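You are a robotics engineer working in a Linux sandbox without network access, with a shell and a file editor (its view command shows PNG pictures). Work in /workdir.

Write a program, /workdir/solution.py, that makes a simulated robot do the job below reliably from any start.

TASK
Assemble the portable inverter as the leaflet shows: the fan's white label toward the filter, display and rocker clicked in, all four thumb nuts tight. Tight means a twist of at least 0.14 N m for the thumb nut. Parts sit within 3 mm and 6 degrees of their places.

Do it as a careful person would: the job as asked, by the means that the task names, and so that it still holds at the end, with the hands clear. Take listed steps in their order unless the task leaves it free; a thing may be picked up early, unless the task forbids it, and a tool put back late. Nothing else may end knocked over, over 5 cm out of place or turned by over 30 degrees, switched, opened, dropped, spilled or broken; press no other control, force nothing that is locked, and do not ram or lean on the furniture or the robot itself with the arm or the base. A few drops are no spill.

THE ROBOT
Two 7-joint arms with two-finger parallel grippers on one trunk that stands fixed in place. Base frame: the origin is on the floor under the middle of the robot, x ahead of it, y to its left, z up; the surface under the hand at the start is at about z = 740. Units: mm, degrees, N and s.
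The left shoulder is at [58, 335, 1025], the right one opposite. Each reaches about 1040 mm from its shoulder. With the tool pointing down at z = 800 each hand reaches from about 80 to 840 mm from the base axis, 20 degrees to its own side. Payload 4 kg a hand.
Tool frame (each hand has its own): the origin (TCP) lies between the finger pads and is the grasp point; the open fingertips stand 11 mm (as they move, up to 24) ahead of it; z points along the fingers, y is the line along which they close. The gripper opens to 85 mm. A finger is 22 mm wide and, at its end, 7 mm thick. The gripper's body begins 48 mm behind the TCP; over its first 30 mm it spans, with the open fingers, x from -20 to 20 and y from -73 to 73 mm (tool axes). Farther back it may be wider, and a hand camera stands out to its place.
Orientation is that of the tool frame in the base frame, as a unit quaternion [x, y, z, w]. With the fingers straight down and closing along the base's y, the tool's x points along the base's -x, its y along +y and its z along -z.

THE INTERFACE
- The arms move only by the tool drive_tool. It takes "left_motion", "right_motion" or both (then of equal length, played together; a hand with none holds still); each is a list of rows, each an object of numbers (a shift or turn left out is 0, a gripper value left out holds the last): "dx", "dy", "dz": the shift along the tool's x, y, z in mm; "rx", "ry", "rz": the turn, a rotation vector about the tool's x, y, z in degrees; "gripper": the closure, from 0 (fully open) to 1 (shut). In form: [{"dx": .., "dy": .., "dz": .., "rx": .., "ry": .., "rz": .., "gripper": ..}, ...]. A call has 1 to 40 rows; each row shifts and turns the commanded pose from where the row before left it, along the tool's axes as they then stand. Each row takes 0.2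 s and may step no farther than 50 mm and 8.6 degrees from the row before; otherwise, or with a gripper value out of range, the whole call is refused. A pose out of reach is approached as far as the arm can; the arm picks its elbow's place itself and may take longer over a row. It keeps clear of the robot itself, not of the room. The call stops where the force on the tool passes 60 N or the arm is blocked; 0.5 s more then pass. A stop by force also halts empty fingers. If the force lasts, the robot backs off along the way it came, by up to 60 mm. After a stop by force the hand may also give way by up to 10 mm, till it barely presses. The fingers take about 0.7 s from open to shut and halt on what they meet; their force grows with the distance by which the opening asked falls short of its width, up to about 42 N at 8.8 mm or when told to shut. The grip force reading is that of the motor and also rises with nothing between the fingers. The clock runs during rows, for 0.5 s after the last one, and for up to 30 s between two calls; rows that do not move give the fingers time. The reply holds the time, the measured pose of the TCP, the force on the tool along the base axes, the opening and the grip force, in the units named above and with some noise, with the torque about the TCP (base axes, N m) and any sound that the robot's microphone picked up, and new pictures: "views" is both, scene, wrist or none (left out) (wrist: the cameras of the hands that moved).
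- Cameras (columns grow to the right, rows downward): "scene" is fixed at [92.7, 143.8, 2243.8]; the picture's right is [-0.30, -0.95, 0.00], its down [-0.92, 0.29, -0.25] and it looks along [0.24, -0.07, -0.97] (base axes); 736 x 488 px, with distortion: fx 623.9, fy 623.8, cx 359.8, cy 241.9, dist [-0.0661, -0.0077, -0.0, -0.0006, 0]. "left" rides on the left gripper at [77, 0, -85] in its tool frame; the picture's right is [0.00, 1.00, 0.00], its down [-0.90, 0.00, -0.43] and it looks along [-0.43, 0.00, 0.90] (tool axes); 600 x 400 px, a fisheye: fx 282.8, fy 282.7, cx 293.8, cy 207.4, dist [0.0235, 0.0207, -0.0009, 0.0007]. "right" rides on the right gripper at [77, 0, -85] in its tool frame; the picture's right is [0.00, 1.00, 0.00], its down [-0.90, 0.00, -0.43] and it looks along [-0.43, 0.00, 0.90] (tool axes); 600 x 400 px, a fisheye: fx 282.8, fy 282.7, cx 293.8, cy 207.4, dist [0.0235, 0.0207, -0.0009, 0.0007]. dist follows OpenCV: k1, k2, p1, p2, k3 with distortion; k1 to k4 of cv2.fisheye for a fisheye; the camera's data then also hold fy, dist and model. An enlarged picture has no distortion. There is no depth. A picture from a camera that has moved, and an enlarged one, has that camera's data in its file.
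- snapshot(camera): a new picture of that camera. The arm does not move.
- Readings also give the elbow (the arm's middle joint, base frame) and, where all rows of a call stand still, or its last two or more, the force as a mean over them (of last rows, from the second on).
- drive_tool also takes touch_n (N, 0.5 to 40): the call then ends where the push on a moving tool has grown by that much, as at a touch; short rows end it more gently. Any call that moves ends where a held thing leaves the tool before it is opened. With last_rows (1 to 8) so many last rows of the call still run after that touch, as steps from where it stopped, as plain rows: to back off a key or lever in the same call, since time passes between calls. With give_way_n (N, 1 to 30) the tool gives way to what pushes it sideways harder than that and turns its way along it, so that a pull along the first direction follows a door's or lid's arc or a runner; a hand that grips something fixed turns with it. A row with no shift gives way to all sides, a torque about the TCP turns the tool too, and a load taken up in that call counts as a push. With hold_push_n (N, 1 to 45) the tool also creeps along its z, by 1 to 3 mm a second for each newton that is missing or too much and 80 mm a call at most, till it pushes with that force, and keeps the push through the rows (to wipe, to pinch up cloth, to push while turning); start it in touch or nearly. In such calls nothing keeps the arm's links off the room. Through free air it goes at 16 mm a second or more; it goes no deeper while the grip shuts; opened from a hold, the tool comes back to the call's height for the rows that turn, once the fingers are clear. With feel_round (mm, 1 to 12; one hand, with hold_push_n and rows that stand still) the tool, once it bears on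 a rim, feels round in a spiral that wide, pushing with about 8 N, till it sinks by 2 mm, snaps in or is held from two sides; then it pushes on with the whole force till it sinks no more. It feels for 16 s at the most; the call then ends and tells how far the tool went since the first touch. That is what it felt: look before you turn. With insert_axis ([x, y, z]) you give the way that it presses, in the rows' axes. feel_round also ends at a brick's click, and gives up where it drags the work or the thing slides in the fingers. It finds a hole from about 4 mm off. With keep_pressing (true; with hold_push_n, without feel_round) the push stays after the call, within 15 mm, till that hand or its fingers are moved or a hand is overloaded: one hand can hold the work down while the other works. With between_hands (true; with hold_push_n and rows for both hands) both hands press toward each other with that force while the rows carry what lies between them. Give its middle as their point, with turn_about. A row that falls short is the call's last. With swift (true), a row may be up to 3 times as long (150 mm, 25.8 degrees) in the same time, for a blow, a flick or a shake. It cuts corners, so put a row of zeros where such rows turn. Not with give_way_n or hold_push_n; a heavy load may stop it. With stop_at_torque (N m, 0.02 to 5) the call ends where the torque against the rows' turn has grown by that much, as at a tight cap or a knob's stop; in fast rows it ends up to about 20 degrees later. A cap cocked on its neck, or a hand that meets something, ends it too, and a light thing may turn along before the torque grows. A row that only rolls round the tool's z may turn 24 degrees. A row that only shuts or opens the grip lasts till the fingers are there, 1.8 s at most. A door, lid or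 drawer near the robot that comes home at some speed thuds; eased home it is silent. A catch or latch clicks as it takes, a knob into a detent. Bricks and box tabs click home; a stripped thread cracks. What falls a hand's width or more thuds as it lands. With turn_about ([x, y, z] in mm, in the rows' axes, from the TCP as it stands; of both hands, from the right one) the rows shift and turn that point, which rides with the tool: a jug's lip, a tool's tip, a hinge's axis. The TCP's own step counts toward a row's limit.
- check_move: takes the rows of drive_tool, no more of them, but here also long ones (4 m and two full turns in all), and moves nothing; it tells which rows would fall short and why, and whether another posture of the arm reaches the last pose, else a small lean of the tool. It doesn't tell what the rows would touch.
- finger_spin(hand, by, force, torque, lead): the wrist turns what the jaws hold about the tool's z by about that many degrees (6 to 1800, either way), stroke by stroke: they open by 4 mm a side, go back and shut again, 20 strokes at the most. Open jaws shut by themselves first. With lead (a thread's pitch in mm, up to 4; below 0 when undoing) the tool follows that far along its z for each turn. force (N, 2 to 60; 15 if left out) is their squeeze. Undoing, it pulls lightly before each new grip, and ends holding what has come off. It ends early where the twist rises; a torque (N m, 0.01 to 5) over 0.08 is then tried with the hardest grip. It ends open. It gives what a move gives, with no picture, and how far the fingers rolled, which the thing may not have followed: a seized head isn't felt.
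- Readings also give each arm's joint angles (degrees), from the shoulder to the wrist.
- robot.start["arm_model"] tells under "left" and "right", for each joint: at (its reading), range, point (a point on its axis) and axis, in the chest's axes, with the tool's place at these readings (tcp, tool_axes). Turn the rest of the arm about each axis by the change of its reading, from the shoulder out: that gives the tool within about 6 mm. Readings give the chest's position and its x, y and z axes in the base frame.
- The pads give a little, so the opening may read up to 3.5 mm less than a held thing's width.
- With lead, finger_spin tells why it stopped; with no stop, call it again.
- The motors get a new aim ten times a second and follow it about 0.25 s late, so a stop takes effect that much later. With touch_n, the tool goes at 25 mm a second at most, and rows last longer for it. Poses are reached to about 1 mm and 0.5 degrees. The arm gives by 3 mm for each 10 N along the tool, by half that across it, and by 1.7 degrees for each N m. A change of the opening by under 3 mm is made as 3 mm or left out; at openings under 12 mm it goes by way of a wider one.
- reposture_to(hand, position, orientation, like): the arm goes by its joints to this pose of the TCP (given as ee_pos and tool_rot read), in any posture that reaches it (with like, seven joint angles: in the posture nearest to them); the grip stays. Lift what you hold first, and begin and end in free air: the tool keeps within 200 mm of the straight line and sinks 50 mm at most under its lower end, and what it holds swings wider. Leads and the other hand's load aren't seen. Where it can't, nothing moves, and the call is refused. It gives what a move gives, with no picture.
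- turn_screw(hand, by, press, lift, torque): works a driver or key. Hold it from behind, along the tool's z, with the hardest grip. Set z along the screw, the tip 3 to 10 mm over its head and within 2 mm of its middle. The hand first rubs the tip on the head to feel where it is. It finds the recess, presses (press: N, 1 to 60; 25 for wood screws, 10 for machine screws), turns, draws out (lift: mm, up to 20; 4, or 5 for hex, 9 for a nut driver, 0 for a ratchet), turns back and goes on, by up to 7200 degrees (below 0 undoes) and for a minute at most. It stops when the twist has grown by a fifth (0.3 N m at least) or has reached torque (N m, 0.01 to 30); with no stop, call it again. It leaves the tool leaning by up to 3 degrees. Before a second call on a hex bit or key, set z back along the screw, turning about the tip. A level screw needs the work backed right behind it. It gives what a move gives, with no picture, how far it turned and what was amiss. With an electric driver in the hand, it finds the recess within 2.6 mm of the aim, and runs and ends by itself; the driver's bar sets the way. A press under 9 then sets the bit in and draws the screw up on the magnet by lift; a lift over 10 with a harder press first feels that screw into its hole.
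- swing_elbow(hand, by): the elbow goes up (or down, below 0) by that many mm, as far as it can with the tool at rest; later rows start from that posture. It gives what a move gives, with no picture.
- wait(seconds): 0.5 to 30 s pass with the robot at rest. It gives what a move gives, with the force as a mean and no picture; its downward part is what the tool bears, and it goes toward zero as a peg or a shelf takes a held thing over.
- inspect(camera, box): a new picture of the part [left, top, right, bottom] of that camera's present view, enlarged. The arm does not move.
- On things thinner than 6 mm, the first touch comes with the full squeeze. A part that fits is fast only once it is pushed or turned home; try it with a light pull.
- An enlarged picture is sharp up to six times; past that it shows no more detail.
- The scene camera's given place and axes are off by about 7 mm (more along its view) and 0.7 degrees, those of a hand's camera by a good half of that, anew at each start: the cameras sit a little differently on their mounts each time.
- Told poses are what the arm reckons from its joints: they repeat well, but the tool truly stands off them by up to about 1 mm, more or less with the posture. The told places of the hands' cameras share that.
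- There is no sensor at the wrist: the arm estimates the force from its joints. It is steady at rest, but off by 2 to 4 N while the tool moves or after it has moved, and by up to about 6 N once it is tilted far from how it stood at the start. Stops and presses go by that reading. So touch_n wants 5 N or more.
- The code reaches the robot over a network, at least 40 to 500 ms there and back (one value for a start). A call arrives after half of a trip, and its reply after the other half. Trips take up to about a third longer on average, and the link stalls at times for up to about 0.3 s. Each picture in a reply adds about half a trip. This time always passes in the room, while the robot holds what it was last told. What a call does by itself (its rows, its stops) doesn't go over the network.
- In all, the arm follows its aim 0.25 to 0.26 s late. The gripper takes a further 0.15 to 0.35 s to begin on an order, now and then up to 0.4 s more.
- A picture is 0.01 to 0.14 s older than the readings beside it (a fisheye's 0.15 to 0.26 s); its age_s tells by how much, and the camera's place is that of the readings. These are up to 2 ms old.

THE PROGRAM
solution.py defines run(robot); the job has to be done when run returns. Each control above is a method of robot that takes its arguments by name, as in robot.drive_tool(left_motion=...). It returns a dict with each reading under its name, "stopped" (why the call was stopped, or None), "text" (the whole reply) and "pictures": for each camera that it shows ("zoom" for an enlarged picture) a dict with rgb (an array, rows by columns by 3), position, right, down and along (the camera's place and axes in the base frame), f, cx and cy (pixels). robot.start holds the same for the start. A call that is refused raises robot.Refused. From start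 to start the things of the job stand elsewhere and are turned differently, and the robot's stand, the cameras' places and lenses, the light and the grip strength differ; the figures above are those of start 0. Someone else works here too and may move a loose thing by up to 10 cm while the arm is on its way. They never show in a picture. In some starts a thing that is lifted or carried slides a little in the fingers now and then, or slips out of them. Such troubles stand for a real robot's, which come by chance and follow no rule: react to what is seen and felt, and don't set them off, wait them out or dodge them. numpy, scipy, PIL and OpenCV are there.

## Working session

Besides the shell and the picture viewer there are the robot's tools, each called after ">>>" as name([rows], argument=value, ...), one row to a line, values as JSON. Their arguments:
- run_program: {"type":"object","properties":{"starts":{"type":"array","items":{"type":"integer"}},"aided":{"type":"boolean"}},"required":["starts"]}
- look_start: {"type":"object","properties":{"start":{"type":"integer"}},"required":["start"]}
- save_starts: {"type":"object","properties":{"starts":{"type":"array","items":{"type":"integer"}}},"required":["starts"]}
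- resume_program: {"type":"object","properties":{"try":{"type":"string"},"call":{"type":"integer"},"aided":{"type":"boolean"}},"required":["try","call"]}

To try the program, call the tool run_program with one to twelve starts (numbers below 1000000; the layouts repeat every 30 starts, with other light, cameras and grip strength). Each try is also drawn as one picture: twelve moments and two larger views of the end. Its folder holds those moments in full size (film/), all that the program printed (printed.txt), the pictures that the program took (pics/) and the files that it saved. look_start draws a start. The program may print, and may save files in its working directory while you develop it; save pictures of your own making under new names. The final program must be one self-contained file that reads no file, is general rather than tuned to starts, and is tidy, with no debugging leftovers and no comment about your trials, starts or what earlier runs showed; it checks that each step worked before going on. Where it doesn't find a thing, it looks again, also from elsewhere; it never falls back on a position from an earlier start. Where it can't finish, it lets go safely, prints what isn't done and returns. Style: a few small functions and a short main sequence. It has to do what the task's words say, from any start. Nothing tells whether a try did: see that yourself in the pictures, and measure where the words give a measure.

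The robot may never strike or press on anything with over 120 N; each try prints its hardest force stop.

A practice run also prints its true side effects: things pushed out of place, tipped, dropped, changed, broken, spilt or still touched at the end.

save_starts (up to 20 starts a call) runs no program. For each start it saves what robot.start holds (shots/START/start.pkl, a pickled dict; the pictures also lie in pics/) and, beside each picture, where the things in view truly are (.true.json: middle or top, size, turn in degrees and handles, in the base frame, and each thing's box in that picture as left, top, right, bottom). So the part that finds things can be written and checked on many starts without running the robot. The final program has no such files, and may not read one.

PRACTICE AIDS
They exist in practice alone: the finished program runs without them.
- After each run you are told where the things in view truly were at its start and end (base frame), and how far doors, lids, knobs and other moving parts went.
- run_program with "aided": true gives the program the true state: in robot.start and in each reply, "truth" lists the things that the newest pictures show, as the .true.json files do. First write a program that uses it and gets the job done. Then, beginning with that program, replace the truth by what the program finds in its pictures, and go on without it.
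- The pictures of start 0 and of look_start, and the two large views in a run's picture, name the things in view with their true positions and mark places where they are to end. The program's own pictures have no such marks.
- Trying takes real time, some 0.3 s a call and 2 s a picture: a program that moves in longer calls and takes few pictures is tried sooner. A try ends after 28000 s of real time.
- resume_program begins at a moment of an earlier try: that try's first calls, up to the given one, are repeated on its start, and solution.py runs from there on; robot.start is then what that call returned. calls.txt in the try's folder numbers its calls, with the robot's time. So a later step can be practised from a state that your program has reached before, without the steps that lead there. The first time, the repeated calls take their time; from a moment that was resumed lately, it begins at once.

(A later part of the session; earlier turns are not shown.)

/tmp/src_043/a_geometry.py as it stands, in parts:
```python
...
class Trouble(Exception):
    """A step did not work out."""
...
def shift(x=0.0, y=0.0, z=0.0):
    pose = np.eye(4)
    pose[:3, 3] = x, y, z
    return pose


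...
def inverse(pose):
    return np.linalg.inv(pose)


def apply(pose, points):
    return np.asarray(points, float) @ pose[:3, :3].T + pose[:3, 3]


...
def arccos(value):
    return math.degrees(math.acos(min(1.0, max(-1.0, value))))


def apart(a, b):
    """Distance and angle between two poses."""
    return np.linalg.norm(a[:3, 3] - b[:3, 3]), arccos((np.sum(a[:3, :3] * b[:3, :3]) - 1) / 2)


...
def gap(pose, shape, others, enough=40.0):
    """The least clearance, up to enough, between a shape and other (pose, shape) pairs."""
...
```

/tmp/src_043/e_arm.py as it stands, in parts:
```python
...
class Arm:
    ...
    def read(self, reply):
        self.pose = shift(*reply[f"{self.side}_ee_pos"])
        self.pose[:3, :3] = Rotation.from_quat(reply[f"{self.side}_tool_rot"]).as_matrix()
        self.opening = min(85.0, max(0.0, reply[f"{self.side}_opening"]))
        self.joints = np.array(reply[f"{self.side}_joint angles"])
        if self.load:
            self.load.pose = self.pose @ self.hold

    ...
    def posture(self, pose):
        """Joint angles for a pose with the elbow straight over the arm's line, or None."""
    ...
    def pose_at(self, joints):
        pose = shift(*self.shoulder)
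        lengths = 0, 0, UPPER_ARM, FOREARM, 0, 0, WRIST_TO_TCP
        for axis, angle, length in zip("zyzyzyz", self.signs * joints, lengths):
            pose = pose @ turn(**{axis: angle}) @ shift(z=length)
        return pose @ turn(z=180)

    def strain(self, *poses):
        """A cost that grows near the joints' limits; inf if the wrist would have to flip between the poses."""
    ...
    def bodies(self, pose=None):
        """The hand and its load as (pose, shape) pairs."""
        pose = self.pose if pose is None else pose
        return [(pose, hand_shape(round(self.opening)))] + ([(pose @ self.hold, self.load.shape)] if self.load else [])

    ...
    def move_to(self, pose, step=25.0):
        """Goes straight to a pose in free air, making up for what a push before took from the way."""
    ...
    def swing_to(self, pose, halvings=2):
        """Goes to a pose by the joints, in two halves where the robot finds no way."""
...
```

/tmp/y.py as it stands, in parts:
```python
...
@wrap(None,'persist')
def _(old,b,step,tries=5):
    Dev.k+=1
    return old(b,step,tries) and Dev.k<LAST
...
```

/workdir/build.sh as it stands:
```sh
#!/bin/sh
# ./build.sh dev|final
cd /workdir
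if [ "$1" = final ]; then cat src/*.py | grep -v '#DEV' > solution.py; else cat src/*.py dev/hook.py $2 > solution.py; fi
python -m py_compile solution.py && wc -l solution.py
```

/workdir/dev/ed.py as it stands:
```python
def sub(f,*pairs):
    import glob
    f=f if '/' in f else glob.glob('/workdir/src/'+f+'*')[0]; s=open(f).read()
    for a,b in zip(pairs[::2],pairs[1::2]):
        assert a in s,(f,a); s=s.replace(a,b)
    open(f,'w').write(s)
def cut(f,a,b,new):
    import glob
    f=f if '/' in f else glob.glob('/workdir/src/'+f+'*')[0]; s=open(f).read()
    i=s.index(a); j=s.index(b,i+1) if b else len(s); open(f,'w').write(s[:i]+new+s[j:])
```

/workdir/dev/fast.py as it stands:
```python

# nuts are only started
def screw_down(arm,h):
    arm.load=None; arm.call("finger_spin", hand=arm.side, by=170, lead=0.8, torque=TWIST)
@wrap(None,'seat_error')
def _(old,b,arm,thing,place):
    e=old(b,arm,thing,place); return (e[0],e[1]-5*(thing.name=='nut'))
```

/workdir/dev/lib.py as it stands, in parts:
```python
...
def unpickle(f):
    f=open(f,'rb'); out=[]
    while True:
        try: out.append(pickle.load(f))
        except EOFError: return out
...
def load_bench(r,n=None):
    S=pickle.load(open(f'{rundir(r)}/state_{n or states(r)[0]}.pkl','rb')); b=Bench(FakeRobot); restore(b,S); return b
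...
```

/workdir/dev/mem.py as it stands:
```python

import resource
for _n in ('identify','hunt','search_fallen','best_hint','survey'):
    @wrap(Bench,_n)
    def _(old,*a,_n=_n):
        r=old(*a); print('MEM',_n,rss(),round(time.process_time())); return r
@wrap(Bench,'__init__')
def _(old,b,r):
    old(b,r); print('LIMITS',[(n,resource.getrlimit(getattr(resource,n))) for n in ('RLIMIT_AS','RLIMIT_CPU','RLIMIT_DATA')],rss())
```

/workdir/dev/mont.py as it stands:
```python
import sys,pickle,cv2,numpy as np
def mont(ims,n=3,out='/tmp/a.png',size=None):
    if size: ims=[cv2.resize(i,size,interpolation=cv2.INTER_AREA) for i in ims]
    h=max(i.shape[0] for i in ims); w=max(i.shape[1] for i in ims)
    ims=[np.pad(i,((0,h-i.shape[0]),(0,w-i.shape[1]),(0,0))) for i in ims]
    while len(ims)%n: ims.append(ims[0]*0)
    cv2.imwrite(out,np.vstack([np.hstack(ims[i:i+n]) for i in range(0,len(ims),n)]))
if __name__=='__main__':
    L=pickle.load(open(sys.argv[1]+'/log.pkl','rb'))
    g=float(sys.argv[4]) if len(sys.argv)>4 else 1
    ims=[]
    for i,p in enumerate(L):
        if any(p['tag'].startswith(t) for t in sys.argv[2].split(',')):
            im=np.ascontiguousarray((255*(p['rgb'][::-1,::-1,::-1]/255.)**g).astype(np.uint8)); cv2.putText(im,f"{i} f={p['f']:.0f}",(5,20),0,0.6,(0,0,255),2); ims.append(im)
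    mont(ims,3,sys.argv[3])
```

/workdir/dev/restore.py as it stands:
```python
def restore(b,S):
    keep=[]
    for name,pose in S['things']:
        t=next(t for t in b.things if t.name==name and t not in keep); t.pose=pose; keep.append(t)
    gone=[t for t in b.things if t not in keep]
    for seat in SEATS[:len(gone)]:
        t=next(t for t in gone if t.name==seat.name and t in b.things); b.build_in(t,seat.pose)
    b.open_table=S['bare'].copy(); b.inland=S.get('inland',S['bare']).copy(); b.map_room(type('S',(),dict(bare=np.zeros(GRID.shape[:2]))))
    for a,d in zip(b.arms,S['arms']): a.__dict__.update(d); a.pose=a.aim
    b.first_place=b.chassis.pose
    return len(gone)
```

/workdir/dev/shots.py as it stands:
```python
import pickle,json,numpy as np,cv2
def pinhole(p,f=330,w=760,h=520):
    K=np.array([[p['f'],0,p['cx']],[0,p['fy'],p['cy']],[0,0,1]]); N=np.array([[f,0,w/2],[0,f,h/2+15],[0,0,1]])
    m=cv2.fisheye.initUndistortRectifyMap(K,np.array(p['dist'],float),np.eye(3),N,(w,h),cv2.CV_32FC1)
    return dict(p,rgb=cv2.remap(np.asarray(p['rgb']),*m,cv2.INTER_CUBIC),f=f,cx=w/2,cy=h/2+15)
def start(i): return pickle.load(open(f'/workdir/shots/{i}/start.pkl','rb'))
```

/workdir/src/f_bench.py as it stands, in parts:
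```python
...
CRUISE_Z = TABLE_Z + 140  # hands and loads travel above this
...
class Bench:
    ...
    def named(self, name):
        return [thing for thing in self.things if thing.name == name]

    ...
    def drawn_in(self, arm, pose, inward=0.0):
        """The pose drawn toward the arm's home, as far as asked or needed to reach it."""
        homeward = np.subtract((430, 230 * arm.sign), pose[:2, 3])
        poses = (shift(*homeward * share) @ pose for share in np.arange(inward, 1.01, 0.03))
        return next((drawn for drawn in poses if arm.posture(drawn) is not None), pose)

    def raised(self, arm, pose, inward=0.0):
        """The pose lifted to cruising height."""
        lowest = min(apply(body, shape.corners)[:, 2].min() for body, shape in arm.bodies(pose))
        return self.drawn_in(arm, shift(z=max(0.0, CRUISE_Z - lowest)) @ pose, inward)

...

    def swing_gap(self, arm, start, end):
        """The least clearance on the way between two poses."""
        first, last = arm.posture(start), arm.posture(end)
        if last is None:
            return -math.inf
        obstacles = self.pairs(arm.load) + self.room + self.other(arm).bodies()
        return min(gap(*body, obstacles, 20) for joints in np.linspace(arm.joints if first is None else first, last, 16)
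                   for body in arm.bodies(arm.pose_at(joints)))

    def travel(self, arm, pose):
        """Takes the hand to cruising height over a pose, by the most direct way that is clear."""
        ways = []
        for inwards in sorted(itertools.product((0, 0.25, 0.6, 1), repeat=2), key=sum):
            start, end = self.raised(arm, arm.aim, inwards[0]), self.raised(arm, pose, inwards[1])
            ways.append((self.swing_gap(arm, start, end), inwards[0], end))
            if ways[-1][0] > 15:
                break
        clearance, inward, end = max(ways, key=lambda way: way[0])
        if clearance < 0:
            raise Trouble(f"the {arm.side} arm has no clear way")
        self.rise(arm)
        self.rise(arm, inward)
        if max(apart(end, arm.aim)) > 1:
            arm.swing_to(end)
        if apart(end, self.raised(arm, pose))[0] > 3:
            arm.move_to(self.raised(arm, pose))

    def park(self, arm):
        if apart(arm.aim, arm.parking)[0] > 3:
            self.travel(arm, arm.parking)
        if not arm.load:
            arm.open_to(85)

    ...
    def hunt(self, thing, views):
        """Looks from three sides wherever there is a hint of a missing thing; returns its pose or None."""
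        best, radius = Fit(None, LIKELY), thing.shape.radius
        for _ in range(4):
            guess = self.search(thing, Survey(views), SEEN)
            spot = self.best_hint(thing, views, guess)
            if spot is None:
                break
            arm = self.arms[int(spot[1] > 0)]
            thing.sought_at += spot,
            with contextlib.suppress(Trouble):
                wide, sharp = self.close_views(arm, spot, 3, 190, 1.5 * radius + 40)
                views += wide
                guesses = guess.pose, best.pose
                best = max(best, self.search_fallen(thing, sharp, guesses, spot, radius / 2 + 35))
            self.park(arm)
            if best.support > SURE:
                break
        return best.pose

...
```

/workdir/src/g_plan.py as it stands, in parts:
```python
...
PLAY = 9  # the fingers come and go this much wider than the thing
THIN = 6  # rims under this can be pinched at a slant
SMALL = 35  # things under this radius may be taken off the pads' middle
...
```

```bash
cd /workdir && export OMP_NUM_THREADS=1 OPENBLAS_NUM_THREADS=1 && cat > /tmp/sw2.py <<'E'
exec(open('/workdir/dev/lib.py').read())
R=np.load('/tmp/sw.npy'); ex=R[:,0]-1-0.049*R[:,1:8].max(1)
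print(np.percentile(ex,[1,5,25,50]))
s=(R[:,10]>15)|(R[:,9]>150)
for r,e in sorted(zip(R[s].tolist(),ex[s]),key=lambda x:-x[0][10])[:40]: print(np.round(r),round(e,1))
b=load_bench('046_start393',455); a=b.arms[1]
M=unpickle('runs/046_start393/views.pkl'); m=[m for m in M if m['n']==479][0]; T=m['tool']@shift(z=28); print(T[:3,3],a.posture(T))
m=[m for m in M if m['n']==490][0]; E=m['tool']; print(a.posture(E))
F=unpickle('runs/046_start393/fits.pkl'); f=[f for f in F if f['views'][0][0]==479][-1]; a.hold=inverse(T)@f['found']; a.load=b.named('rail')[0]; a.opening=16
for q in np.linspace(a.posture(T),a.posture(E),21):
    P=a.pose_at(q); c=apply(P@a.hold,a.load.shape.corners); print(P[:3,3].round(),c[c[:,2].argmin()].round(),[round(gap(*x,[(b.chassis.pose,b.chassis.shape)],90)) for x in a.bodies(P)])
t=time.process_time(); print(b.swing_gap(a,T,E),time.process_time()-t)
E
python /tmp/sw2.py
```

```text
[-0.48 -0.29 -0.11  0.05]
[  6.  46.  34.   2.  75.  92.  65.  99. 226.  81.  46.] 0.1
[  7.   1.  10.   0.  44.  24.  80. 114. 125.  55.  28.] 0.1
[  5.  33.   3.   5.  30.  68.  12.  85. 107.  49.  19.] 0.1
[  6.  13.   1.   1.  14.  35.  10. 105. 136.  21.  17.] 0.1
[ 445.27   21.71 1035.65] [  1.1   44.25   0.   103.9  -76.75  92.97 -54.46]
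[ 37.02  32.31   0.    91.15 -10.96  44.46  38.89]
[ 445.   22. 1036.] [401.  -1. 926.] [90, 90]
[ 431.   14. 1020.] [399.  -2. 906.] [90, 75]
[ 419.    9. 1005.] [399.  -1. 887.] [89, 59]
[408.   5. 990.] [394. -16. 870.] [80, 49]
[398.   3. 976.] [397. -15. 854.] [75, 41]
[390.   2. 962.] [389.  -5. 839.] [75, 36]
[384.   2. 948.] [397.  -3. 826.] [76, 32]
[381.   3. 936.] [407.  -2. 815.] [76, 27]
[379.   4. 924.] [418.  -3. 808.] [75, 19]
[379.   6. 914.] [431.  -5. 802.] [71, 21]
[382.   7. 904.] [444.  -9. 800.] [64, 30]
[386.   9. 897.] [457. -15. 799.] [55, 33]
[392.   9. 891.] [471. -23. 801.] [49, 37]
[400.   9. 886.] [483. -33. 806.] [44, 42]
[409.   7. 884.] [495. -45. 812.] [34, 44]
[419.   4. 883.] [505. -58. 820.] [29, 43]
[431.  -1. 884.] [514. -74. 829.] [29, 39]
[442.  -7. 887.] [520. -90. 840.] [32, 32]
[454. -15. 892.] [ 525. -108.  852.] [44, 36]
[466. -25. 899.] [ 528. -126.  865.] [62, 41]
[478. -37. 908.] [ 513. -151.  879.] [82, 48]
18.921420974508884 0.01632120499999995
```

```bash
cd /workdir && export OMP_NUM_THREADS=1 OPENBLAS_NUM_THREADS=1 && cat > /tmp/sw3.py <<'E'
exec(open('/workdir/dev/lib.py').read())
import re
N=0
for f in sorted(glob.glob('runs/04[0-6]*/log.txt')+glob.glob('runs/03*/log.txt')):
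    L=open(f).read().split('\n'); J={}; last=None; hist=[]
    for i,l in enumerate(L):
        m=re.match(r'\s+#(\d+) t=([\d.]+) (\w+) (\w) (.*?)p=(\[.*?\]).*op=([\d.]+)/([\d.]+)',l)
        if not m: continue
        n,t,k,h=int(m[1]),float(m[2]),m[3],m[4]; p=np.array(eval(m[6]))
        if k=='repost':
            j=np.array(list(map(int,re.findall(r'-?\d+',l[l.rindex('[',0,l.index('op=')+40):].split(']')[0]))))
            if h in J and last and last[0]==n-1 and float(m[8])>15 and len(j)==7 and J[h][2][2]>985 and last[2]!=h:
                N+=1; print(f[5:18],n,h,J[h][0],j,J[h][2],p,'op',m[7],'ex %.1f'%(t-last[1]-1-0.049*np.abs(j-J[h][0]).max()))
            J[h]=[j,p,p]
        elif h in J: J[h][2]=p
        last=(n,t,h)
E
python /tmp/sw3.py | cut -c1-200 | head -60
```

```text
030_start216/ 476 l [-11  15  -1 105 -60  74 -46] [ 43  43   0  57   0  80 -37] [ 506.9   39.3 1030.3] [499.6 -76.9 965.9] op 2.5 ex 0.5
030_start217/ 313 l [ -4  38  -2  58 -45 100  26] [ 34  40   0  62   0  77 -19] [ 533.6   40.1 1034.6] [540.1   6.  965.7] op 2.4 ex 0.4
030_start231/ 568 l [ -9  11  -2 101 -52  81 120] [ 40  45   1  56   6  66 -24] [ 436.6   32.5 1048.1] [601.9 -83.9 967.9] op 2.4 ex 0.5
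030_start236/ 335 r [  1  32  -1  66 -43 102 -66] [ 32  61   1  21  -1  98 -40] [ 453.1  -26.2 1043.5] [635.5  27.1 965.3] op 2.4 ex 0.7
031_start227/ 436 l [  0   1  -6  98 -38  74  92] [ 14  25   0  89   0  66 -10] [ 417.1   29.6 1047.4] [511.4 218.1 965.7] op 2.4 ex 0.3
032_start216/ 36 l [ 16  -9  -1 106 -28  58  68] [ 43  44   1  56  -1  80 -36] [ 425.7   25.6 1048.5] [499.9 -76.1 966.1] op 2.5 ex 0.1
033_start243/ 582 r [-27  -1   3 109 -28  76 -78] [   7   16    2   78    1   91 -159] [ 379.  -351.4 1075.4] [ 462.6 -299.5 1097.4] op 60.0 ex 0.1
033_start243/ 594 r [   7   16    2   78    1   91 -159] [  11   10   -1   87    2   89 -161] [ 462.6 -299.5 1097.4] [ 408.6 -268.9 1097.8] op 60.0 ex -0.0
033_start243/ 611 r [   7   16    2   78    1   91 -159] [-14  -1  17 109 -28  76 -79] [ 461.6 -299.4 1097.9] [ 379.6 -351.7 1075.4] op 60.0 ex 0.7
033_start243/ 626 r [-14  -1  17 109 -28  76 -79] [   7   16    2   78    1   91 -159] [ 379.6 -351.7 1075.4] [ 462.2 -299.5 1097.1] op 60.0 ex 0.3
033_start243/ 653 r [   7   16    2   78    2   91 -159] [-14  -1  16 109 -28  75 -79] [ 462.3 -299.8 1097.7] [ 379.5 -351.7 1075.2] op 60.0 ex 0.6
033_start243/ 702 r [-14  -1  16 109 -28  75 -79] [  9  22   0 100   0  57   3] [ 379.5 -351.7 1075.2] [ 479.  -261.7  935.3] op 60.0 ex 0.2
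033_start243/ 723 r [   6   16    0   78    2   91 -160] [  12   21    1   72    2   93 -159] [ 462.8 -298.8 1097.2] [ 488.4 -252.5 1096.8] op 60.0 ex 0.2
033_start243/ 771 r [   8   16    3   78    1   91 -159] [  12    9    0   87    2   89 -161] [ 462.3 -299.1 1097.1] [ 408.6 -268.9 1097.6] op 60.0 ex 0.1
033_start243/ 851 r [   8   16    3   78    1   91 -158] [  12   21    1   71    1   93 -159] [ 462.5 -299.4 1097.4] [ 489.2 -252.6 1097.5] op 60.0 ex 0.2
033_start243/ 889 r [   9   16    4   78    1   91 -159] [  27   25    1   86    0   69 -140] [ 462.4 -299.2 1097.2] [ 482.5 -124.1  985.6] op 60.0 ex 0.9
033_start243/ 897 r [   8   16    3   78    1   91 -159] [-17   1  18  99 -27  83 -83] [ 462.  -299.3 1097.6] [ 397.  -395.6 1117.1] op 60.0 ex 0.1
033_start243/ 910 r [   8   16    3   78    1   91 -159] [  12   10    0   87    2   89 -161] [ 462.5 -299.1 1097.4] [ 409.  -268.8 1097.9] op 60.0 ex 0.1
033_start243/ 935 r [   8   16    3   78    1   91 -159] [ 9 36  0 77  1 82  1] [ 461.8 -299.5 1097.7] [ 513.6 -255.3  940.9] op 60.0 ex 0.3
033_start245/ 224 l [ -7  48  -2  57 -54 105  -2] [ 15  50  -3  56 -26  88  71] [ 532.7   31.6 1026.5] [551.8  25.8 946.4] op 19.7 ex 0.3
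033_start248/ 242 r [  8  33  -3  88 -55  68 119] [   1   -2    3  110  -28   61 -107] [ 519.7   -1.1 1022.8] [ 419.4 -213.3 1077.2] op 60.0 ex 0.3
033_start249/ 815 r [  2  44   1  96 -78  83 -89] [  -5    2    3  104  -29   66 -103] [ 522.5  -19.1 1015.6] [ 450.2 -243.1 1089.5] op 32.5 ex -0.2
033_start249/ 828 r [   7   24    3   67    1   94 -158] [  11   29    2   59    1   97 -158] [ 516.9 -299.4 1097.4] [ 544.  -253.4 1097.3] op 32.5 ex -0.1
033_start249/ 866 r [ -1  44  -3 103 -84  81 126] [ -3  23   1 103 -57  73  12] [ 520.4  -17.5 1012.8] [ 470.6 -112.1 1040.7] op 24.9 ex 0.0
033_start249/ 880 r [   6   24    2   67    1   94 -158] [  10   17    0   77    2   91 -160] [ 516.5 -300.  1097.3] [ 463.9 -269.6 1097.7] op 24.9 ex -0.2
033_start249/ 916 r [  0  44  -2 103 -85  81 -54] [  -5    2    3  104  -29   66 -102] [ 519.9  -17.7 1013. ] [ 450.1 -242.6 1089.7] op 24.9 ex -0.0
033_start249/ 932 r [  -5    2    3  104  -29   66 -102] [   7   24    3   67    1   94 -158] [ 450.1 -242.6 1089.7] [ 517.1 -299.6 1096.8] op 24.9 ex -0.1
033_start249/ 960 r [   6   24    3   67    1   94 -158] [  -7    2    0  104  -29   65 -103] [ 516.4 -300.  1097.6] [ 450.1 -242.8 1089. ] op 24.9 ex -0.1
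033_start249/ 973 r [   7   24    3   67    1   95 -158] [  11   29    2   59    1   97 -158] [ 516.3 -299.5 1098.1] [ 543.4 -253.4 1097.4] op 24.9 ex -0.2
033_start249/ 984 r [   6   24    2   67    1   94 -158] [  -8    2   -1  104  -29   66 -103] [ 516.3 -299.8 1098. ] [ 449.3 -242.9 1088.8] op 24.9 ex -0.1
033_start249/ 997 r [   6   24    2   67    1   95 -158] [  10   17    0   77    2   91 -160] [ 516.5 -299.2 1098.2] [ 464.6 -269.5 1097.4] op 24.9 ex -0.2
033_start249/ 1008 r [   6   24    2   67    1   94 -158] [  -8    2   -1  104  -29   65 -104] [ 517.  -299.8 1098. ] [ 449.9 -242.5 1088.9] op 24.9 ex -0.0
034_start270/ 461 r [   6   16    1   78    2   91 -159] [  10   10   -2   87    2   89 -161] [ 461.9 -299.4 1097.4] [ 408.9 -268.7 1097.7] op 46.0 ex -0.3
034_start270/ 1028 l [-39   6   4 101 -28  81 -70] [ -12   18   -2   75    3   92 -160] [ 384.   436.4 1077.6] [ 467.5  419.1 1098.4] op 2.4 ex -0.2
034_start270/ 1056 l [ -12   18    0   75    2   92 -159] [ 42  27  -1  86   6  65 -65] [ 467.3  419.3 1097.8] [441.7  18.1 968.4] op 2.4 ex 0.3
034_start270/ 1108 l [-38   6   6 102 -28  81 -70] [ -12   18   -1   75    2   92 -159] [ 383.7  435.1 1077.1] [ 467.4  419.1 1098.1] op 2.4 ex -0.2
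034_start270/ 1129 l [ -11   18    0   75    2   92 -159] [  36   19    0   98    0   63 -146] [ 467.   419.5 1098.2] [398.2  89.  966.7] op 2.4 ex 9.9
034_start270/ 1376 l [-38   6   5 102 -28  81 -70] [ -12   18   -1   75    2   92 -160] [ 384.6  435.5 1077.5] [ 468.2  418.7 1098.5] op 19.6 ex -0.1
035_start275/ 609 r [  -6   21   -1  104  -65   76 -120] [ 16  40  -1  75 -37  72 -67] [ 479.3   26.8 1031.5] [525.8   2.6 967.4] op 4.1 ex 0.9
035_start275/ 654 r [   6   21    2   71    1   92 -158] [  11   15    1   80    2   90 -160] [ 501.3 -300.  1097.5] [ 449.  -269.6 1097.4] op 5.3 ex -0.1
035_start275/ 685 r [   6   21    2   70    1   93 -159] [   9   21    1   98    0   62 -122] [ 501.8 -299.6 1097.6] [ 479.9 -270.1  956.8] op 4.1 ex 10.1
035_start275/ 725 r [   7   22    3   70    1   93 -158] [   8   16    3   78    1   91 -159] [ 501.2 -299.1 1097.5] [ 462.5 -299.8 1097.2] op 4.1 ex -0.1
035_start275/ 763 r [   6   22    1   70    2   93 -159] [   9   21    2   98   -1   61 -121] [ 501.7 -299.9 1097.4] [ 481.  -270.4  957. ] op 4.1 ex 13.9
035_start275/ 805 r [   7   16    3   78    1   91 -159] [  12   21    1   72    2   93 -159] [ 462.7 -299.3 1097.7] [ 489.2 -252.4 1097.2] op 4.1 ex -0.1
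035_start275/ 836 r [   6   16    1   78    2   91 -159] [  29   17    0  104    0   59 -122] [ 462.5 -299.9 1097.6] [ 404.8 -141.7  956.9] op 4.1 ex 7.6
035_start275/ 867 r [   8   16    3   78    1   91 -159] [  12    9    1   87    2   88 -160] [ 462.6 -299.8 1097.7] [ 409.  -269.2 1097.7] op 4.1 ex -0.1
035_start275/ 898 r [   8   16    3   78    1   91 -159] [  11   20    1  100    0   61 -143] [ 462.9 -299.3 1097.9] [ 466.8 -260.4  956.7] op 4.1 ex 13.8
035_start275/ 929 r [   7   16    2   78    1   91 -159] [   6   11   -1  112    1   57 -121] [ 461.9 -299.1 1097.5] [ 400.2 -289.3  956.9] op 4.1 ex 0.0
035_start275/ 1018 l [  7  18  -1  74 -34  92 -27] [ 61  30   1  82   8  62 -88] [ 436.5   28.3 1052.5] [ 352.6 -117.1  960.2] op 4.1 ex 0.4
035_start275/ 1057 l [  29   -1    2  106  -22   60 -119] [ -12   18   -1   75    2   92 -160] [ 350.4   66.8 1080.1] [ 467.9  419.5 1098.6] op 4.1 ex 0.1
035_start275/ 1094 l [ -12   18   -1   75    2   92 -160] [  -4   58    2   28   -2   95 -165] [ 467.4  419.7 1098.9] [724.1 386.8 964.2] op 4.1 ex 6.6
035_start275/ 1111 l [ -12   18   -1   75    2   92 -159] [ 54  30  -1  82   0  65 -71] [ 467.6  419.5 1098.4] [362.  -90.2 964.4] op 4.1 ex 0.4
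035_start275/ 1586 r [  -3   13    3   95  -47   87 -137] [  8  15   0 104   5  58   7] [ 415.4  -40.9 1038.2] [ 459.7 -297.3  968.5] op 2.4 ex 0.4
035_start283/ 205 r [   8   41   -2  110 -100   78  105] [ 10  22   2 107 -64  68  -6] [ 514.1   46.  1046.6] [ 431.6  -15.  1038.9] op 18.0 ex 0.2
035_start283/ 219 r [   6   25    2   65    1   95 -158] [  11   30    1   57    2   98 -158] [ 523.9 -299.3 1097.3] [ 550.5 -254.  1097.1] op 18.0 ex -0.2
035_start283/ 230 r [   6   25    2   65    1   95 -158] [48 45 -2 66  9 78 38] [ 523.4 -300.3 1097.3] [445.6  57.6 908.5] op 18.0 ex 0.4
035_start283/ 255 r [   8   42   -2  113 -101   79  110] [ 10  23   1 109 -64  68  -4] [ 495.9   46.  1029. ] [ 418.5  -12.8 1030.2] op 18.0 ex 0.0
035_start283/ 269 r [   7   25    3   65    0   95 -158] [  11   18    2   76    1   92 -159] [ 524.  -299.6 1097.2] [ 471.  -270.4 1097.4] op 18.0 ex -0.2
035_start283/ 280 r [   6   25    2   65    1   95 -158] [37 32 -2 90 -9 52 55] [ 523.4 -300.5 1097.5] [446.2  30.4 907.9] op 18.0 ex 0.4
035_start283/ 306 r [   8   42   -1  113 -101   80  110] [ 10  23   2 108 -64  68  -4] [ 496.3   46.2 1028.9] [ 417.3  -12.2 1031.4] op 18.0 ex 0.0
```

```bash
cd /workdir && export OMP_NUM_THREADS=1 OPENBLAS_NUM_THREADS=1 && grep -n "\.rise(\|raised(" src/*.py dev/*.py; python - <<'E'
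exec(open('dev/ed.py').read())
sub('g','THIN = 6 ','THIN = 8 ')
cut('f','    def raised(self','    def swing_gap','''    def raised(self, arm, pose, inward=0.0, level=CRUISE_Z):
        """The pose lifted till hand and load are over a level."""
        lowest = min(apply(body, shape.corners)[:, 2].min() for body, shape in arm.bodies(pose))
        return self.drawn_in(arm, shift(z=max(0.0, level - lowest)) @ pose, inward)

    def swings(self, arm, first, last):
        """Where a swing between two poses may start and end, direct ones first; higher up where it tips a load."""
        tips = arm.load and arccos(first[2, :3] @ last[2, :3]) > 25
        detours = sorted(itertools.product((0, 0.25, 0.6, 1), repeat=2), key=sum)
        for level, inwards in itertools.product((CRUISE_Z + 70, CRUISE_Z) if tips else (CRUISE_Z,), detours):
            start, end = self.raised(arm, first, inwards[0], level), self.raised(arm, last, inwards[1], level)
            if level == CRUISE_Z or arm.strain(first, start) + arm.strain(end, last) < math.inf:
                yield start, end

''')
cut('f','    def travel(self','    def park(self','''    def travel(self, arm, pose):
        """Takes the hand to cruising height over a pose, by the most direct way that is clear."""
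        def go_straight(stop):
            if apart(stop, arm.aim)[0] > 3:
                arm.move_to(stop)

        first, last, ways = self.raised(arm, arm.aim), self.raised(arm, pose), []
        for start, end in self.swings(arm, first, last):
            ways.append((self.swing_gap(arm, start, end), start, end))
            if ways[-1][0] > 15:
                break
        clearance, start, end = max(ways, key=lambda way: way[0])
        if clearance < 0:
            raise Trouble(f"the {arm.side} arm has no clear way")
        go_straight(first)
        go_straight(start)
        if max(apart(end, arm.aim)) > 1:
            arm.swing_to(end)
        go_straight(last)

''')
sub('f','''                views += wide
''','''                views[6:] = views[6:][-12:] + wide  # the first sweeps and the newest views are kept
''')
E
cat dev/plan.sh; sh dev/plan.sh 2>&1 | tail -30 | cut -c1-250
```

```text
src/f_bench.py:88:    def raised(self, arm, pose, inward=0.0):
src/f_bench.py:94:        pose = self.raised(arm, arm.aim, inward)
src/f_bench.py:111:            start, end = self.raised(arm, arm.aim, inwards[0]), self.raised(arm, pose, inwards[1])
src/f_bench.py:118:        self.rise(arm)
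src/f_bench.py:119:        self.rise(arm, inward)
src/f_bench.py:122:        if apart(end, self.raised(arm, pose))[0] > 3:
src/f_bench.py:123:            arm.move_to(self.raised(arm, pose))
dev/drop.py:12:    if u>0.3: b.rise(arm)
dev/toss.py:19:        if arm.strain(tool,b.raised(arm,tool))<3 and min(gap(*body,b.pairs(thing)+b.room) for z in (0,40,80) for body in arm.bodies(shift(z=z)@tool))>8: break
dev/toss.py:26:    b.rise(arm); measure_load(b,arm,[arm.view(thing.centre,thing.shape.radius+30)])
cd /workdir; export OMP_NUM_THREADS=1 OPENBLAS_NUM_THREADS=1; (python dev/t_plan.py '?[0-4]' > /tmp/p1 2>&1 & python dev/t_plan.py '?[5-9]' > /tmp/p2 2>&1; wait)
cat /tmp/p1 /tmp/p2 | python -c "
import sys,re
s=sys.stdin.read(); s=re.sub(r'( +!! \w+ unreachable row[^\n]*\n)+',' UNREACH',s)
s=re.sub(r'  [a-z]+ \[[lr] w\d+ t(0|15) e\d+ > t(0|15) e\d+ j-?\d+\](?=  |The)','',s); s=re.sub(r' [je]-?\d+','',s)
s=re.sub(r'(nut|display|rocker) \[\w w\d+ t\d+ > t\d+\] \[\w w\d+ t(0|15) > t(0|15)\]',lambda m:m[1][0].upper()+'R',s); print(re.sub(' +',' ',s).replace('The inverter is assembled.',' OK'))" | cut -c1-300
L03 louvre [r w58 t38 > t45] OK
L04 louvre [r w58 t1 > t0] [r w58 t30 > t60] NR OK
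L10 louvre [r w58 t0 > t0] [r w58 t45 > t45] rocker [r w24 t4 > t0] OK
L11 louvre [r w58 t5 [l w2 t49 > t42 air] > t0] DR NR NR OK
L12 rail [r w16 t30 > t30] louvre [r w58 t30 > t60] cover [l w16 t30 > t30] [l w16 t0 > t0] NR OK
L13 louvre [r w14 t31 > t60] cover [l w22 t15 > t15] [l w16 t0 > t0] (5s) DR NR OK
L14 louvre [r w14 t29 > t60] DR NR NR OK
L20 louvre [r w58 t36 > t60] DR NR NR OK
L21 rail [l w14 t0 > t0] [l w16 t0 > t0] outlet [r w2 t30 > t30] louvreTrouble: the louvre is not in sight
Not done: louvre, cover, display, rocker, nut, nut, nut, nut
L22 rail [l w14 t0 > t0] [l w16 t0 > t0] louvre [r w14 t1 > t0] [r w58 t45 > t45] DR RR NR NR NR OK
L23 rail [r w14 t0 > t0] [l w16 t0 > t0] louvre [r w58 t30 > t60] DR NR NR NR OK
L24 louvre [r w58 t1 > t0] [r w58 t45 > t45] NR OK
L05 rail [l w14 t0 > t0] [l w16 t0 > t0] louvre [r w58 t1 > t0] [r w58 t30 > t60] NR NR OK
L06 louvre LEAN -56 [ 0. 0. 69.] [ 0. -0. -1.] 61 [r w2 t15 > t0] nut [r w22 t4 > t0] NR OK
L07 louvre [r w58 t7 [l w2 t49 > t42 air] > t0] DR RR NR NR OK
L08 rail [l w14 t0 > t0] [l w16 t0 > t0] louvre [r w58 t1 > t0] [l w58 t30 > t60] RR NR NR OK
L09 louvre [r w58 t1 > t0] [l w58 t45 > t45] RR NR OK
L15 louvre [r w14 t38 > t45] display [l w32 t4 > t0] NR NR OK
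L16 louvre [l w58 t29 > t60] NR OK
L17 louvre LEAN 32 [ 0. -40. 68.] [ 0. 0.97 -0.26] 46 [r w2 t56 [l w2 t35 > t40 air] > t0] DR NR nutTrouble: the nut is not in sight
Not done: nut
L18 louvre [r w14 t1 > t0] [l w58 t45 > t45] RR NR OK
L19 louvre [r w58 t30 > t60] NR OK
L25 louvre [r w58 t0 > t0] [r w58 t30 > t60] OK
L26 rail [l w16 t16 > t15] louvre UNREACH LEAN -40 [ 0. -40. 66.] [0. 0.97 0.26] 58 [r w2 t52 [l w2 t56 > t52 air] > t0] DR NR OK
L27 louvre [r w58 t4 > t0] [l w58 t45 > t45] NR OK
L28 louvre [r w58 t45 > t45] NR OK
L29 louvre [r w58 t1 > t0] [r w58 t30 > t60] NR OK
```

```bash
cd /workdir && grep -A6 "^L26" /tmp/p2 | cut -c1-420
```

```text
L26  rail [l w16 t16 e26 > t15 e47 j-110]  rail [l w16 t0 e108 > t0 e76 j82]  fan [l w20 t0 e48 > t0 e57 j-17]  filter [r w4 t0 e65 > t0 e40 j-41]  board [l w51 t0 e98 > t0 e68 j81]  outlet [l w2 t15 e32 > t15 e87 j4]  louvre   !! right unreachable row [ 546.38 -293.28  876.17] ['persist', '<lambda>', 'mount', 'mount', 'fetch', '<lambda>', 'hand_over', 'pick_up', 'take_hold', 'reach_for', 'move_to', 'feel_to']
   !! right unreachable row [ 546.38 -293.28  858.95] ['persist', '<lambda>', 'mount', 'mount', 'fetch', '<lambda>', 'hand_over', 'pick_up', 'take_hold', 'reach_for', 'move_to', 'feel_to']
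   !! right unreachable row [ 546.38 -293.28  841.74] ['persist', '<lambda>', 'mount', 'mount', 'fetch', '<lambda>', 'hand_over', 'pick_up', 'take_hold', 'reach_for', 'move_to', 'feel_to']
   !! right unreachable row [ 546.38 -293.28  824.53] ['persist', '<lambda>', 'mount', 'mount', 'fetch', '<lambda>', 'hand_over', 'pick_up', 'take_hold', 'reach_for', 'move_to', 'feel_to']
   !! right unreachable row [ 546.38 -293.28  807.32] ['persist', '<lambda>', 'mount', 'mount', 'fetch', '<lambda>', 'hand_over', 'pick_up', 'take_hold', 'reach_for', 'move_to', 'feel_to']
 LEAN -40 [  0. -40.  66.] [0.   0.97 0.26] 58 [r w2 t52 e132 [l w2 t56 e109 > t52 e106 j127 air] > t0 e53 j-19]  cover [l w16 t0 e54 > t0 e60 j-99]  display [r w32 t15 e92 > t15 e62 j-10] [l w32 t0 e97 > t0 e63 j-91]  rocker [l w32 t0 e83 > t0 e56 j74]  nut [l w22 t0 e61 > t0 e30 j-18]  nut [l w22 t0 e85 > t0 e76 j-87]  nut [r w22 t0 e98 > t0 e55 j-133]  nut [r w22 t0 e78 > t0 e89 j21] [l w22 t0 e89 > t0 e46 j122]Th
L27  rail [l w16 t0 e105 > t0 e81 j-117]  rail [l w16 t0 e38 > t0 e62 j67]  fan [l w20 t0 e74 > t0 e80 j-15]  filter [r w4 t15 e107 > t15 e52 j-59]  board [l w51 t0 e129 > t0 e68 j67]  outlet [r w2 t0 e89 > t0 e79 j148]  louvre [r w58 t4 e53 > t0 e98 j-45] [l w58 t45 e54 > t45 e83 j-46]  cover [l w16 t0 e74 > t0 e69 j66]  display [r w32 t0 e129 > t0 e73 j55]  rocker [l w32 t0 e93 > t0 e77 j73]  nut [l w22 t0 e96 > t0
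```

```bash
cd /workdir && sed -i 's/^SLIPS=.*/SLIPS=dict(rail=2,fan=1,filter=1)/' dev/slip.py && sed -i 's/def _(old,b,step,tries=5)/def _(old,b,step,tries=7)/' dev/slip.py && cat dev/fast.py dev/mem.py dev/slip.py > /tmp/y.py; ./build.sh dev /tmp/y.py
```

```text
2387 solution.py
```

>>> run_program(starts=[390,396,402,403,411,416])

```text
start 390: the program ran to its end; ended at 1548 s after 741 calls; force stops 0; side effects: none; picture: runs/047_start390/film.png
truly, at the start (base frame, mm): inverter chassis middle [554.0, 138.0, 786.0], turned 87.0 degrees; board rail middle [412.0, 138.0, 749.0], turned -87.0 degrees; board rail middle [334.0, 100.0, 749.0], turned 89.0 degrees; tested circuit board middle [404.0, 331.0, 764.0], turned -2.0 degrees; case fan middle [435.0, -29.0, 770.0], turned -77.0 degrees; air filter middle [568.0, -98.0, 777.0], turned -84.0 degrees; louvred end plate middle [420.0, -391.0, 750.0], turned -37.0 degrees; outlet end plate middle [562.0, -47.0, 785.0], turned -84.0 degrees; inverter cover middle [532.0, 483.0, 795.0], turned -89.0 degrees; thumb nut middle [470.0, -88.0, 746.0], turned 20.0 degrees; thumb nut middle [425.0, -221.0, 746.0], turned -69.0 degrees; thumb nut middle [355.0, -143.0, 746.0], turned 72.0 degrees; thumb nut middle [645.0, -269.0, 746.0], turned 38.0 degrees; display module middle [488.0, -247.0, 749.0], turned 30.0 degrees; power rocker middle [353.0, -187.0, 751.0], turned -89.0 degrees; plate stand middle [568.0, -98.0, 758.0], turned -84.0 degrees
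truly, at the end (base frame, mm): inverter chassis middle [555.0, 138.0, 786.0], turned 87.0 degrees; board rail middle [516.0, 133.0, 755.0], turned 86.0 degrees; board rail middle [594.0, 128.0, 755.0], turned -93.0 degrees; tested circuit board middle [404.0, 331.0, 764.0], turned -2.0 degrees; case fan middle [436.0, -22.0, 754.0], turned 114.0 degrees; air filter middle [435.0, -19.0, 742.0], turned -61.0 degrees; louvred end plate middle [420.0, -391.0, 750.0], turned -37.0 degrees; outlet end plate middle [562.0, -47.0, 785.0], turned -84.0 degrees; inverter cover middle [532.0, 483.0, 795.0], turned -89.0 degrees; thumb nut middle [470.0, -88.0, 746.0], turned 20.0 degrees; thumb nut middle [425.0, -221.0, 746.0], turned -69.0 degrees; thumb nut middle [355.0, -143.0, 746.0], turned 72.0 degrees; thumb nut middle [645.0, -269.0, 746.0], turned 38.0 degrees; display module middle [488.0, -247.0, 749.0], turned 30.0 degrees; power rocker middle [353.0, -187.0, 751.0], turned -89.0 degrees; plate stand middle [568.0, -98.0, 758.0], turned -84.0 degrees
    ^^^^^^^^^^^^^^^^^^^^^^^^^^^^^^^
RuntimeError: not found

start 396: the program ran to its end; ended at 1296 s after 684 calls; force stops 0; side effects: none; picture: runs/047_start396/film.png
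truly, at the start (base frame, mm): inverter chassis middle [514.0, 46.0, 786.0], turned -95.0 degrees; board rail middle [412.0, 48.0, 749.0], turned 83.0 degrees; board rail middle [353.0, 40.0, 749.0], turned 80.0 degrees; tested circuit board middle [372.0, 300.0, 764.0], turned -3.0 degrees; case fan middle [447.0, -169.0, 770.0], turned -56.0 degrees; air filter middle [600.0, -205.0, 777.0], turned -99.0 degrees; louvred end plate middle [423.0, -333.0, 744.0], turned -131.0 degrees; outlet end plate middle [607.0, -154.0, 785.0], turned -99.0 degrees; inverter cover middle [643.0, 392.0, 795.0], turned -14.0 degrees; thumb nut middle [320.0, -213.0, 746.0], turned 167.0 degrees; thumb nut middle [335.0, -91.0, 746.0], turned -123.0 degrees; thumb nut middle [389.0, -397.0, 746.0], turned 131.0 degrees; thumb nut middle [394.0, -226.0, 746.0], turned -44.0 degrees; display module middle [577.0, -339.0, 749.0], turned 100.0 degrees; power rocker middle [648.0, 30.0, 751.0], turned -158.0 degrees; plate stand middle [600.0, -205.0, 758.0], turned -99.0 degrees
truly, at the end (base frame, mm): inverter chassis middle [483.0, 41.0, 786.0], turned -98.0 degrees; board rail middle [522.0, 44.0, 755.0], turned -98.0 degrees; board rail middle [445.0, 55.0, 755.0], turned 82.0 degrees; tested circuit board middle [372.0, 300.0, 764.0], turned -3.0 degrees; case fan middle [470.0, -54.0, 776.0], turned 62.0 degrees; air filter middle [468.0, -69.0, 776.0], turned 82.0 degrees; louvred end plate middle [423.0, -333.0, 744.0], turned -131.0 degrees; outlet end plate middle [607.0, -154.0, 785.0], turned -99.0 degrees; inverter cover middle [643.0, 392.0, 795.0], turned -14.0 degrees; thumb nut middle [320.0, -213.0, 746.0], turned 167.0 degrees; thumb nut middle [335.0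, -91.0, 746.0], turned -123.0 degrees; thumb nut middle [389.0, -397.0, 746.0], turned 131.0 degrees; thumb nut middle [394.0, -226.0, 746.0], turned -44.0 degrees; display module middle [577.0, -339.0, 749.0], turned 100.0 degrees; power rocker middle [648.0, 30.0, 751.0], turned -158.0 degrees; plate stand middle [600.0, -205.0, 758.0], turned -99.0 degrees

start 402: the program ran to its end; ended at 2027 s after 881 calls; force stops 0; side effects: none; picture: runs/047_start402/film.png
truly, at the start (base frame, mm): inverter chassis middle [630.0, 20.0, 786.0], turned -83.0 degrees; board rail middle [784.0, 23.0, 749.0], turned -90.0 degrees; board rail middle [449.0, -34.0, 749.0], turned 107.0 degrees; tested circuit board middle [461.0, 307.0, 764.0], turned -11.0 degrees; case fan middle [466.0, -184.0, 770.0], turned -69.0 degrees; air filter middle [705.0, -268.0, 777.0], turned -109.0 degrees; louvred end plate middle [683.0, -447.0, 750.0], turned 33.0 degrees; outlet end plate middle [722.0, -219.0, 785.0], turned -109.0 degrees; inverter cover middle [806.0, 409.0, 795.0], turned 126.0 degrees; thumb nut middle [482.0, -470.0, 746.0], turned 158.0 degrees; thumb nut middle [702.0, -399.0, 746.0], turned -149.0 degrees; thumb nut middle [439.0, -338.0, 746.0], turned -123.0 degrees; thumb nut middle [511.0, -80.0, 746.0], turned -8.0 degrees; display module middle [466.0, -250.0, 749.0], turned 50.0 degrees; power rocker middle [573.0, -352.0, 751.0], turned -97.0 degrees; plate stand middle [705.0, -268.0, 758.0], turned -109.0 degrees
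truly, at the end (base frame, mm): inverter chassis middle [630.0, 21.0, 786.0], turned -83.0 degrees; board rail middle [667.0, 33.0, 755.0], turned -82.0 degrees; board rail middle [590.0, 23.0, 755.0], turned 97.0 degrees; tested circuit board middle [461.0, 307.0, 764.0], turned -11.0 degrees; case fan middle [641.0, -75.0, 776.0], turned 7.0 degrees; air filter middle [644.0, -91.0, 776.0], turned -83.0 degrees; louvred end plate middle [683.0, -447.0, 750.0], turned 33.0 degrees; outlet end plate middle [722.0, -219.0, 785.0], turned -109.0 degrees; inverter cover middle [806.0, 409.0, 795.0], turned 126.0 degrees; thumb nut middle [482.0, -470.0, 746.0], turned 158.0 degrees; thumb nut middle [702.0, -399.0, 746.0], turned -149.0 degrees; thumb nut middle [439.0, -338.0, 746.0], turned -123.0 degrees; thumb nut middle [511.0, -80.0, 746.0], turned -8.0 degrees; display module middle [466.0, -250.0, 749.0], turned 50.0 degrees; power rocker middle [573.0, -352.0, 751.0], turned -97.0 degrees; plate stand middle [705.0, -268.0, 758.0], turned -109.0 degrees

start 403: the program ran to its end; ended at 2099 s after 955 calls; force stops 0; side effects: none; picture: runs/047_start403/film.png
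truly, at the start (base frame, mm): inverter chassis middle [632.0, 148.0, 786.0], turned -93.0 degrees; board rail middle [502.0, 121.0, 749.0], turned -91.0 degrees; board rail middle [453.0, 109.0, 749.0], turned 96.0 degrees; tested circuit board middle [509.0, 439.0, 764.0], turned -177.0 degrees; case fan middle [535.0, -93.0, 770.0], turned -58.0 degrees; air filter middle [687.0, -155.0, 777.0], turned -66.0 degrees; louvred end plate middle [729.0, -248.0, 755.0], turned -66.0 degrees; outlet end plate middle [666.0, -108.0, 785.0], turned -66.0 degrees; inverter cover middle [723.0, 470.0, 795.0], turned 34.0 degrees; thumb nut middle [653.0, -20.0, 746.0], turned -16.0 degrees; thumb nut middle [497.0, -24.0, 746.0], turned -80.0 degrees; thumb nut middle [737.0, 103.0, 746.0], turned -176.0 degrees; thumb nut middle [452.0, -267.0, 746.0], turned 24.0 degrees; display module middle [463.0, -147.0, 749.0], turned 95.0 degrees; power rocker middle [583.0, -309.0, 751.0], turned 64.0 degrees; plate stand middle [687.0, -155.0, 758.0], turned -66.0 degrees
truly, at the end (base frame, mm): inverter chassis middle [632.0, 148.0, 786.0], turned -94.0 degrees; board rail middle [672.0, 153.0, 755.0], turned -94.0 degrees; board rail middle [594.0, 158.0, 755.0], turned 87.0 degrees; tested circuit board middle [509.0, 439.0, 764.0], turned -177.0 degrees; case fan middle [626.0, 52.0, 776.0], turned 67.0 degrees; air filter middle [625.0, 37.0, 776.0], turned -94.0 degrees; louvred end plate middle [729.0, -248.0, 755.0], turned -66.0 degrees; outlet end plate middle [666.0, -108.0, 785.0], turned -66.0 degrees; inverter cover middle [723.0, 470.0, 795.0], turned 34.0 degrees; thumb nut middle [653.0, -20.0, 746.0], turned -16.0 degrees; thumb nut middle [497.0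, -24.0, 746.0], turned -80.0 degrees; thumb nut middle [737.0, 103.0, 746.0], turned -176.0 degrees; thumb nut middle [452.0, -267.0, 746.0], turned 24.0 degrees; display module middle [463.0, -147.0, 749.0], turned 95.0 degrees; power rocker middle [583.0, -309.0, 751.0], turned 64.0 degrees; plate stand middle [687.0, -155.0, 758.0], turned -66.0 degrees

start 411: the program ran to its end; ended at 1395 s after 697 calls; force stops 0; side effects: none; picture: runs/047_start411/film.png
truly, at the start (base frame, mm): inverter chassis middle [658.0, 13.0, 786.0], turned -119.0 degrees; board rail middle [423.0, 20.0, 749.0], turned -100.0 degrees; board rail middle [492.0, 62.0, 749.0], turned 101.0 degrees; tested circuit board middle [518.0, 333.0, 764.0], turned -168.0 degrees; case fan middle [486.0, -118.0, 770.0], turned -79.0 degrees; air filter middle [705.0, -231.0, 777.0], turned -92.0 degrees; louvred end plate middle [772.0, -281.0, 769.0], turned -130.0 degrees; outlet end plate middle [707.0, -179.0, 785.0], turned -92.0 degrees; inverter cover middle [658.0, 313.0, 795.0], turned -93.0 degrees; thumb nut middle [584.0, -442.0, 746.0], turned -179.0 degrees; thumb nut middle [520.0, -266.0, 746.0], turned 89.0 degrees; thumb nut middle [554.0, -385.0, 746.0], turned -129.0 degrees; thumb nut middle [495.0, -351.0, 746.0], turned -83.0 degrees; display module middle [577.0, -221.0, 749.0], turned 110.0 degrees; power rocker middle [498.0, -485.0, 751.0], turned 69.0 degrees; plate stand middle [705.0, -231.0, 758.0], turned -92.0 degrees
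truly, at the end (base frame, mm): inverter chassis middle [641.0, 28.0, 786.0], turned -107.0 degrees; board rail middle [606.0, 47.0, 755.0], turned 73.0 degrees; board rail middle [681.0, 25.0, 755.0], turned -107.0 degrees; tested circuit board middle [518.0, 333.0, 764.0], turned -168.0 degrees; case fan middle [613.0, -64.0, 776.0], turned 55.0 degrees; air filter middle [608.0, -79.0, 776.0], turned 73.0 degrees; louvred end plate middle [772.0, -281.0, 769.0], turned -130.0 degrees; outlet end plate middle [707.0, -179.0, 785.0], turned -92.0 degrees; inverter cover middle [658.0, 313.0, 795.0], turned -93.0 degrees; thumb nut middle [584.0, -442.0, 746.0], turned -179.0 degrees; thumb nut middle [520.0, -266.0, 746.0], turned 89.0 degrees; thumb nut middle [554.0, -385.0, 746.0], turned -129.0 degrees; thumb nut middle [495.0, -351.0, 746.0], turned -83.0 degrees; display module middle [577.0, -221.0, 749.0], turned 110.0 degrees; power rocker middle [498.0, -485.0, 751.0], turned 69.0 degrees; plate stand middle [705.0, -231.0, 758.0], turned -92.0 degrees

start 416: the program ran to its end; ended at 822 s after 318 calls; force stops 0; side effects: none; picture: runs/047_start416/film.png
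truly, at the start (base frame, mm): inverter chassis middle [653.0, 146.0, 786.0], turned -99.0 degrees; board rail middle [767.0, 65.0, 749.0], turned 84.0 degrees; board rail middle [482.0, 201.0, 749.0], turned -150.0 degrees; tested circuit board middle [513.0, 429.0, 764.0], turned -33.0 degrees; case fan middle [610.0, -47.0, 770.0], turned -90.0 degrees; air filter middle [661.0, -197.0, 777.0], turned -111.0 degrees; louvred end plate middle [618.0, -281.0, 747.0], turned -90.0 degrees; outlet end plate middle [679.0, -149.0, 785.0], turned -111.0 degrees; inverter cover middle [694.0, 439.0, 795.0], turned -83.0 degrees; thumb nut middle [544.0, -79.0, 746.0], turned 61.0 degrees; thumb nut middle [471.0, -28.0, 746.0], turned -156.0 degrees; thumb nut middle [632.0, -375.0, 746.0], turned 97.0 degrees; thumb nut middle [541.0, -244.0, 746.0], turned -38.0 degrees; display module middle [525.0, -405.0, 749.0], turned -125.0 degrees; power rocker middle [531.0, 43.0, 751.0], turned 1.0 degrees; plate stand middle [661.0, -197.0, 758.0], turned -111.0 degrees
truly, at the end (base frame, mm): inverter chassis middle [653.0, 146.0, 786.0], turned -99.0 degrees; board rail middle [699.0, 147.0, 758.0], turned -98.0 degrees; board rail middle [482.0, 201.0, 749.0], turned -150.0 degrees; tested circuit board middle [513.0, 429.0, 764.0], turned -33.0 degrees; case fan middle [610.0, -47.0, 770.0], turned -90.0 degrees; air filter middle [661.0, -197.0, 777.0], turned -111.0 degrees; louvred end plate middle [618.0, -281.0, 747.0], turned -90.0 degrees; outlet end plate middle [679.0, -149.0, 785.0], turned -111.0 degrees; inverter cover middle [694.0, 439.0, 795.0], turned -83.0 degrees; thumb nut middle [544.0, -79.0, 746.0], turned 61.0 degrees; thumb nut middle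 [471.0, -28.0, 746.0], turned -156.0 degrees; thumb nut middle [632.0, -375.0, 746.0], turned 97.0 degrees; thumb nut middle [541.0, -244.0, 746.0], turned -38.0 degrees; display module middle [525.0, -405.0, 749.0], turned -125.0 degrees; power rocker middle [531.0, 43.0, 751.0], turned 1.0 degrees; plate stand middle [661.0, -197.0, 758.0], turned -111.0 degrees
```

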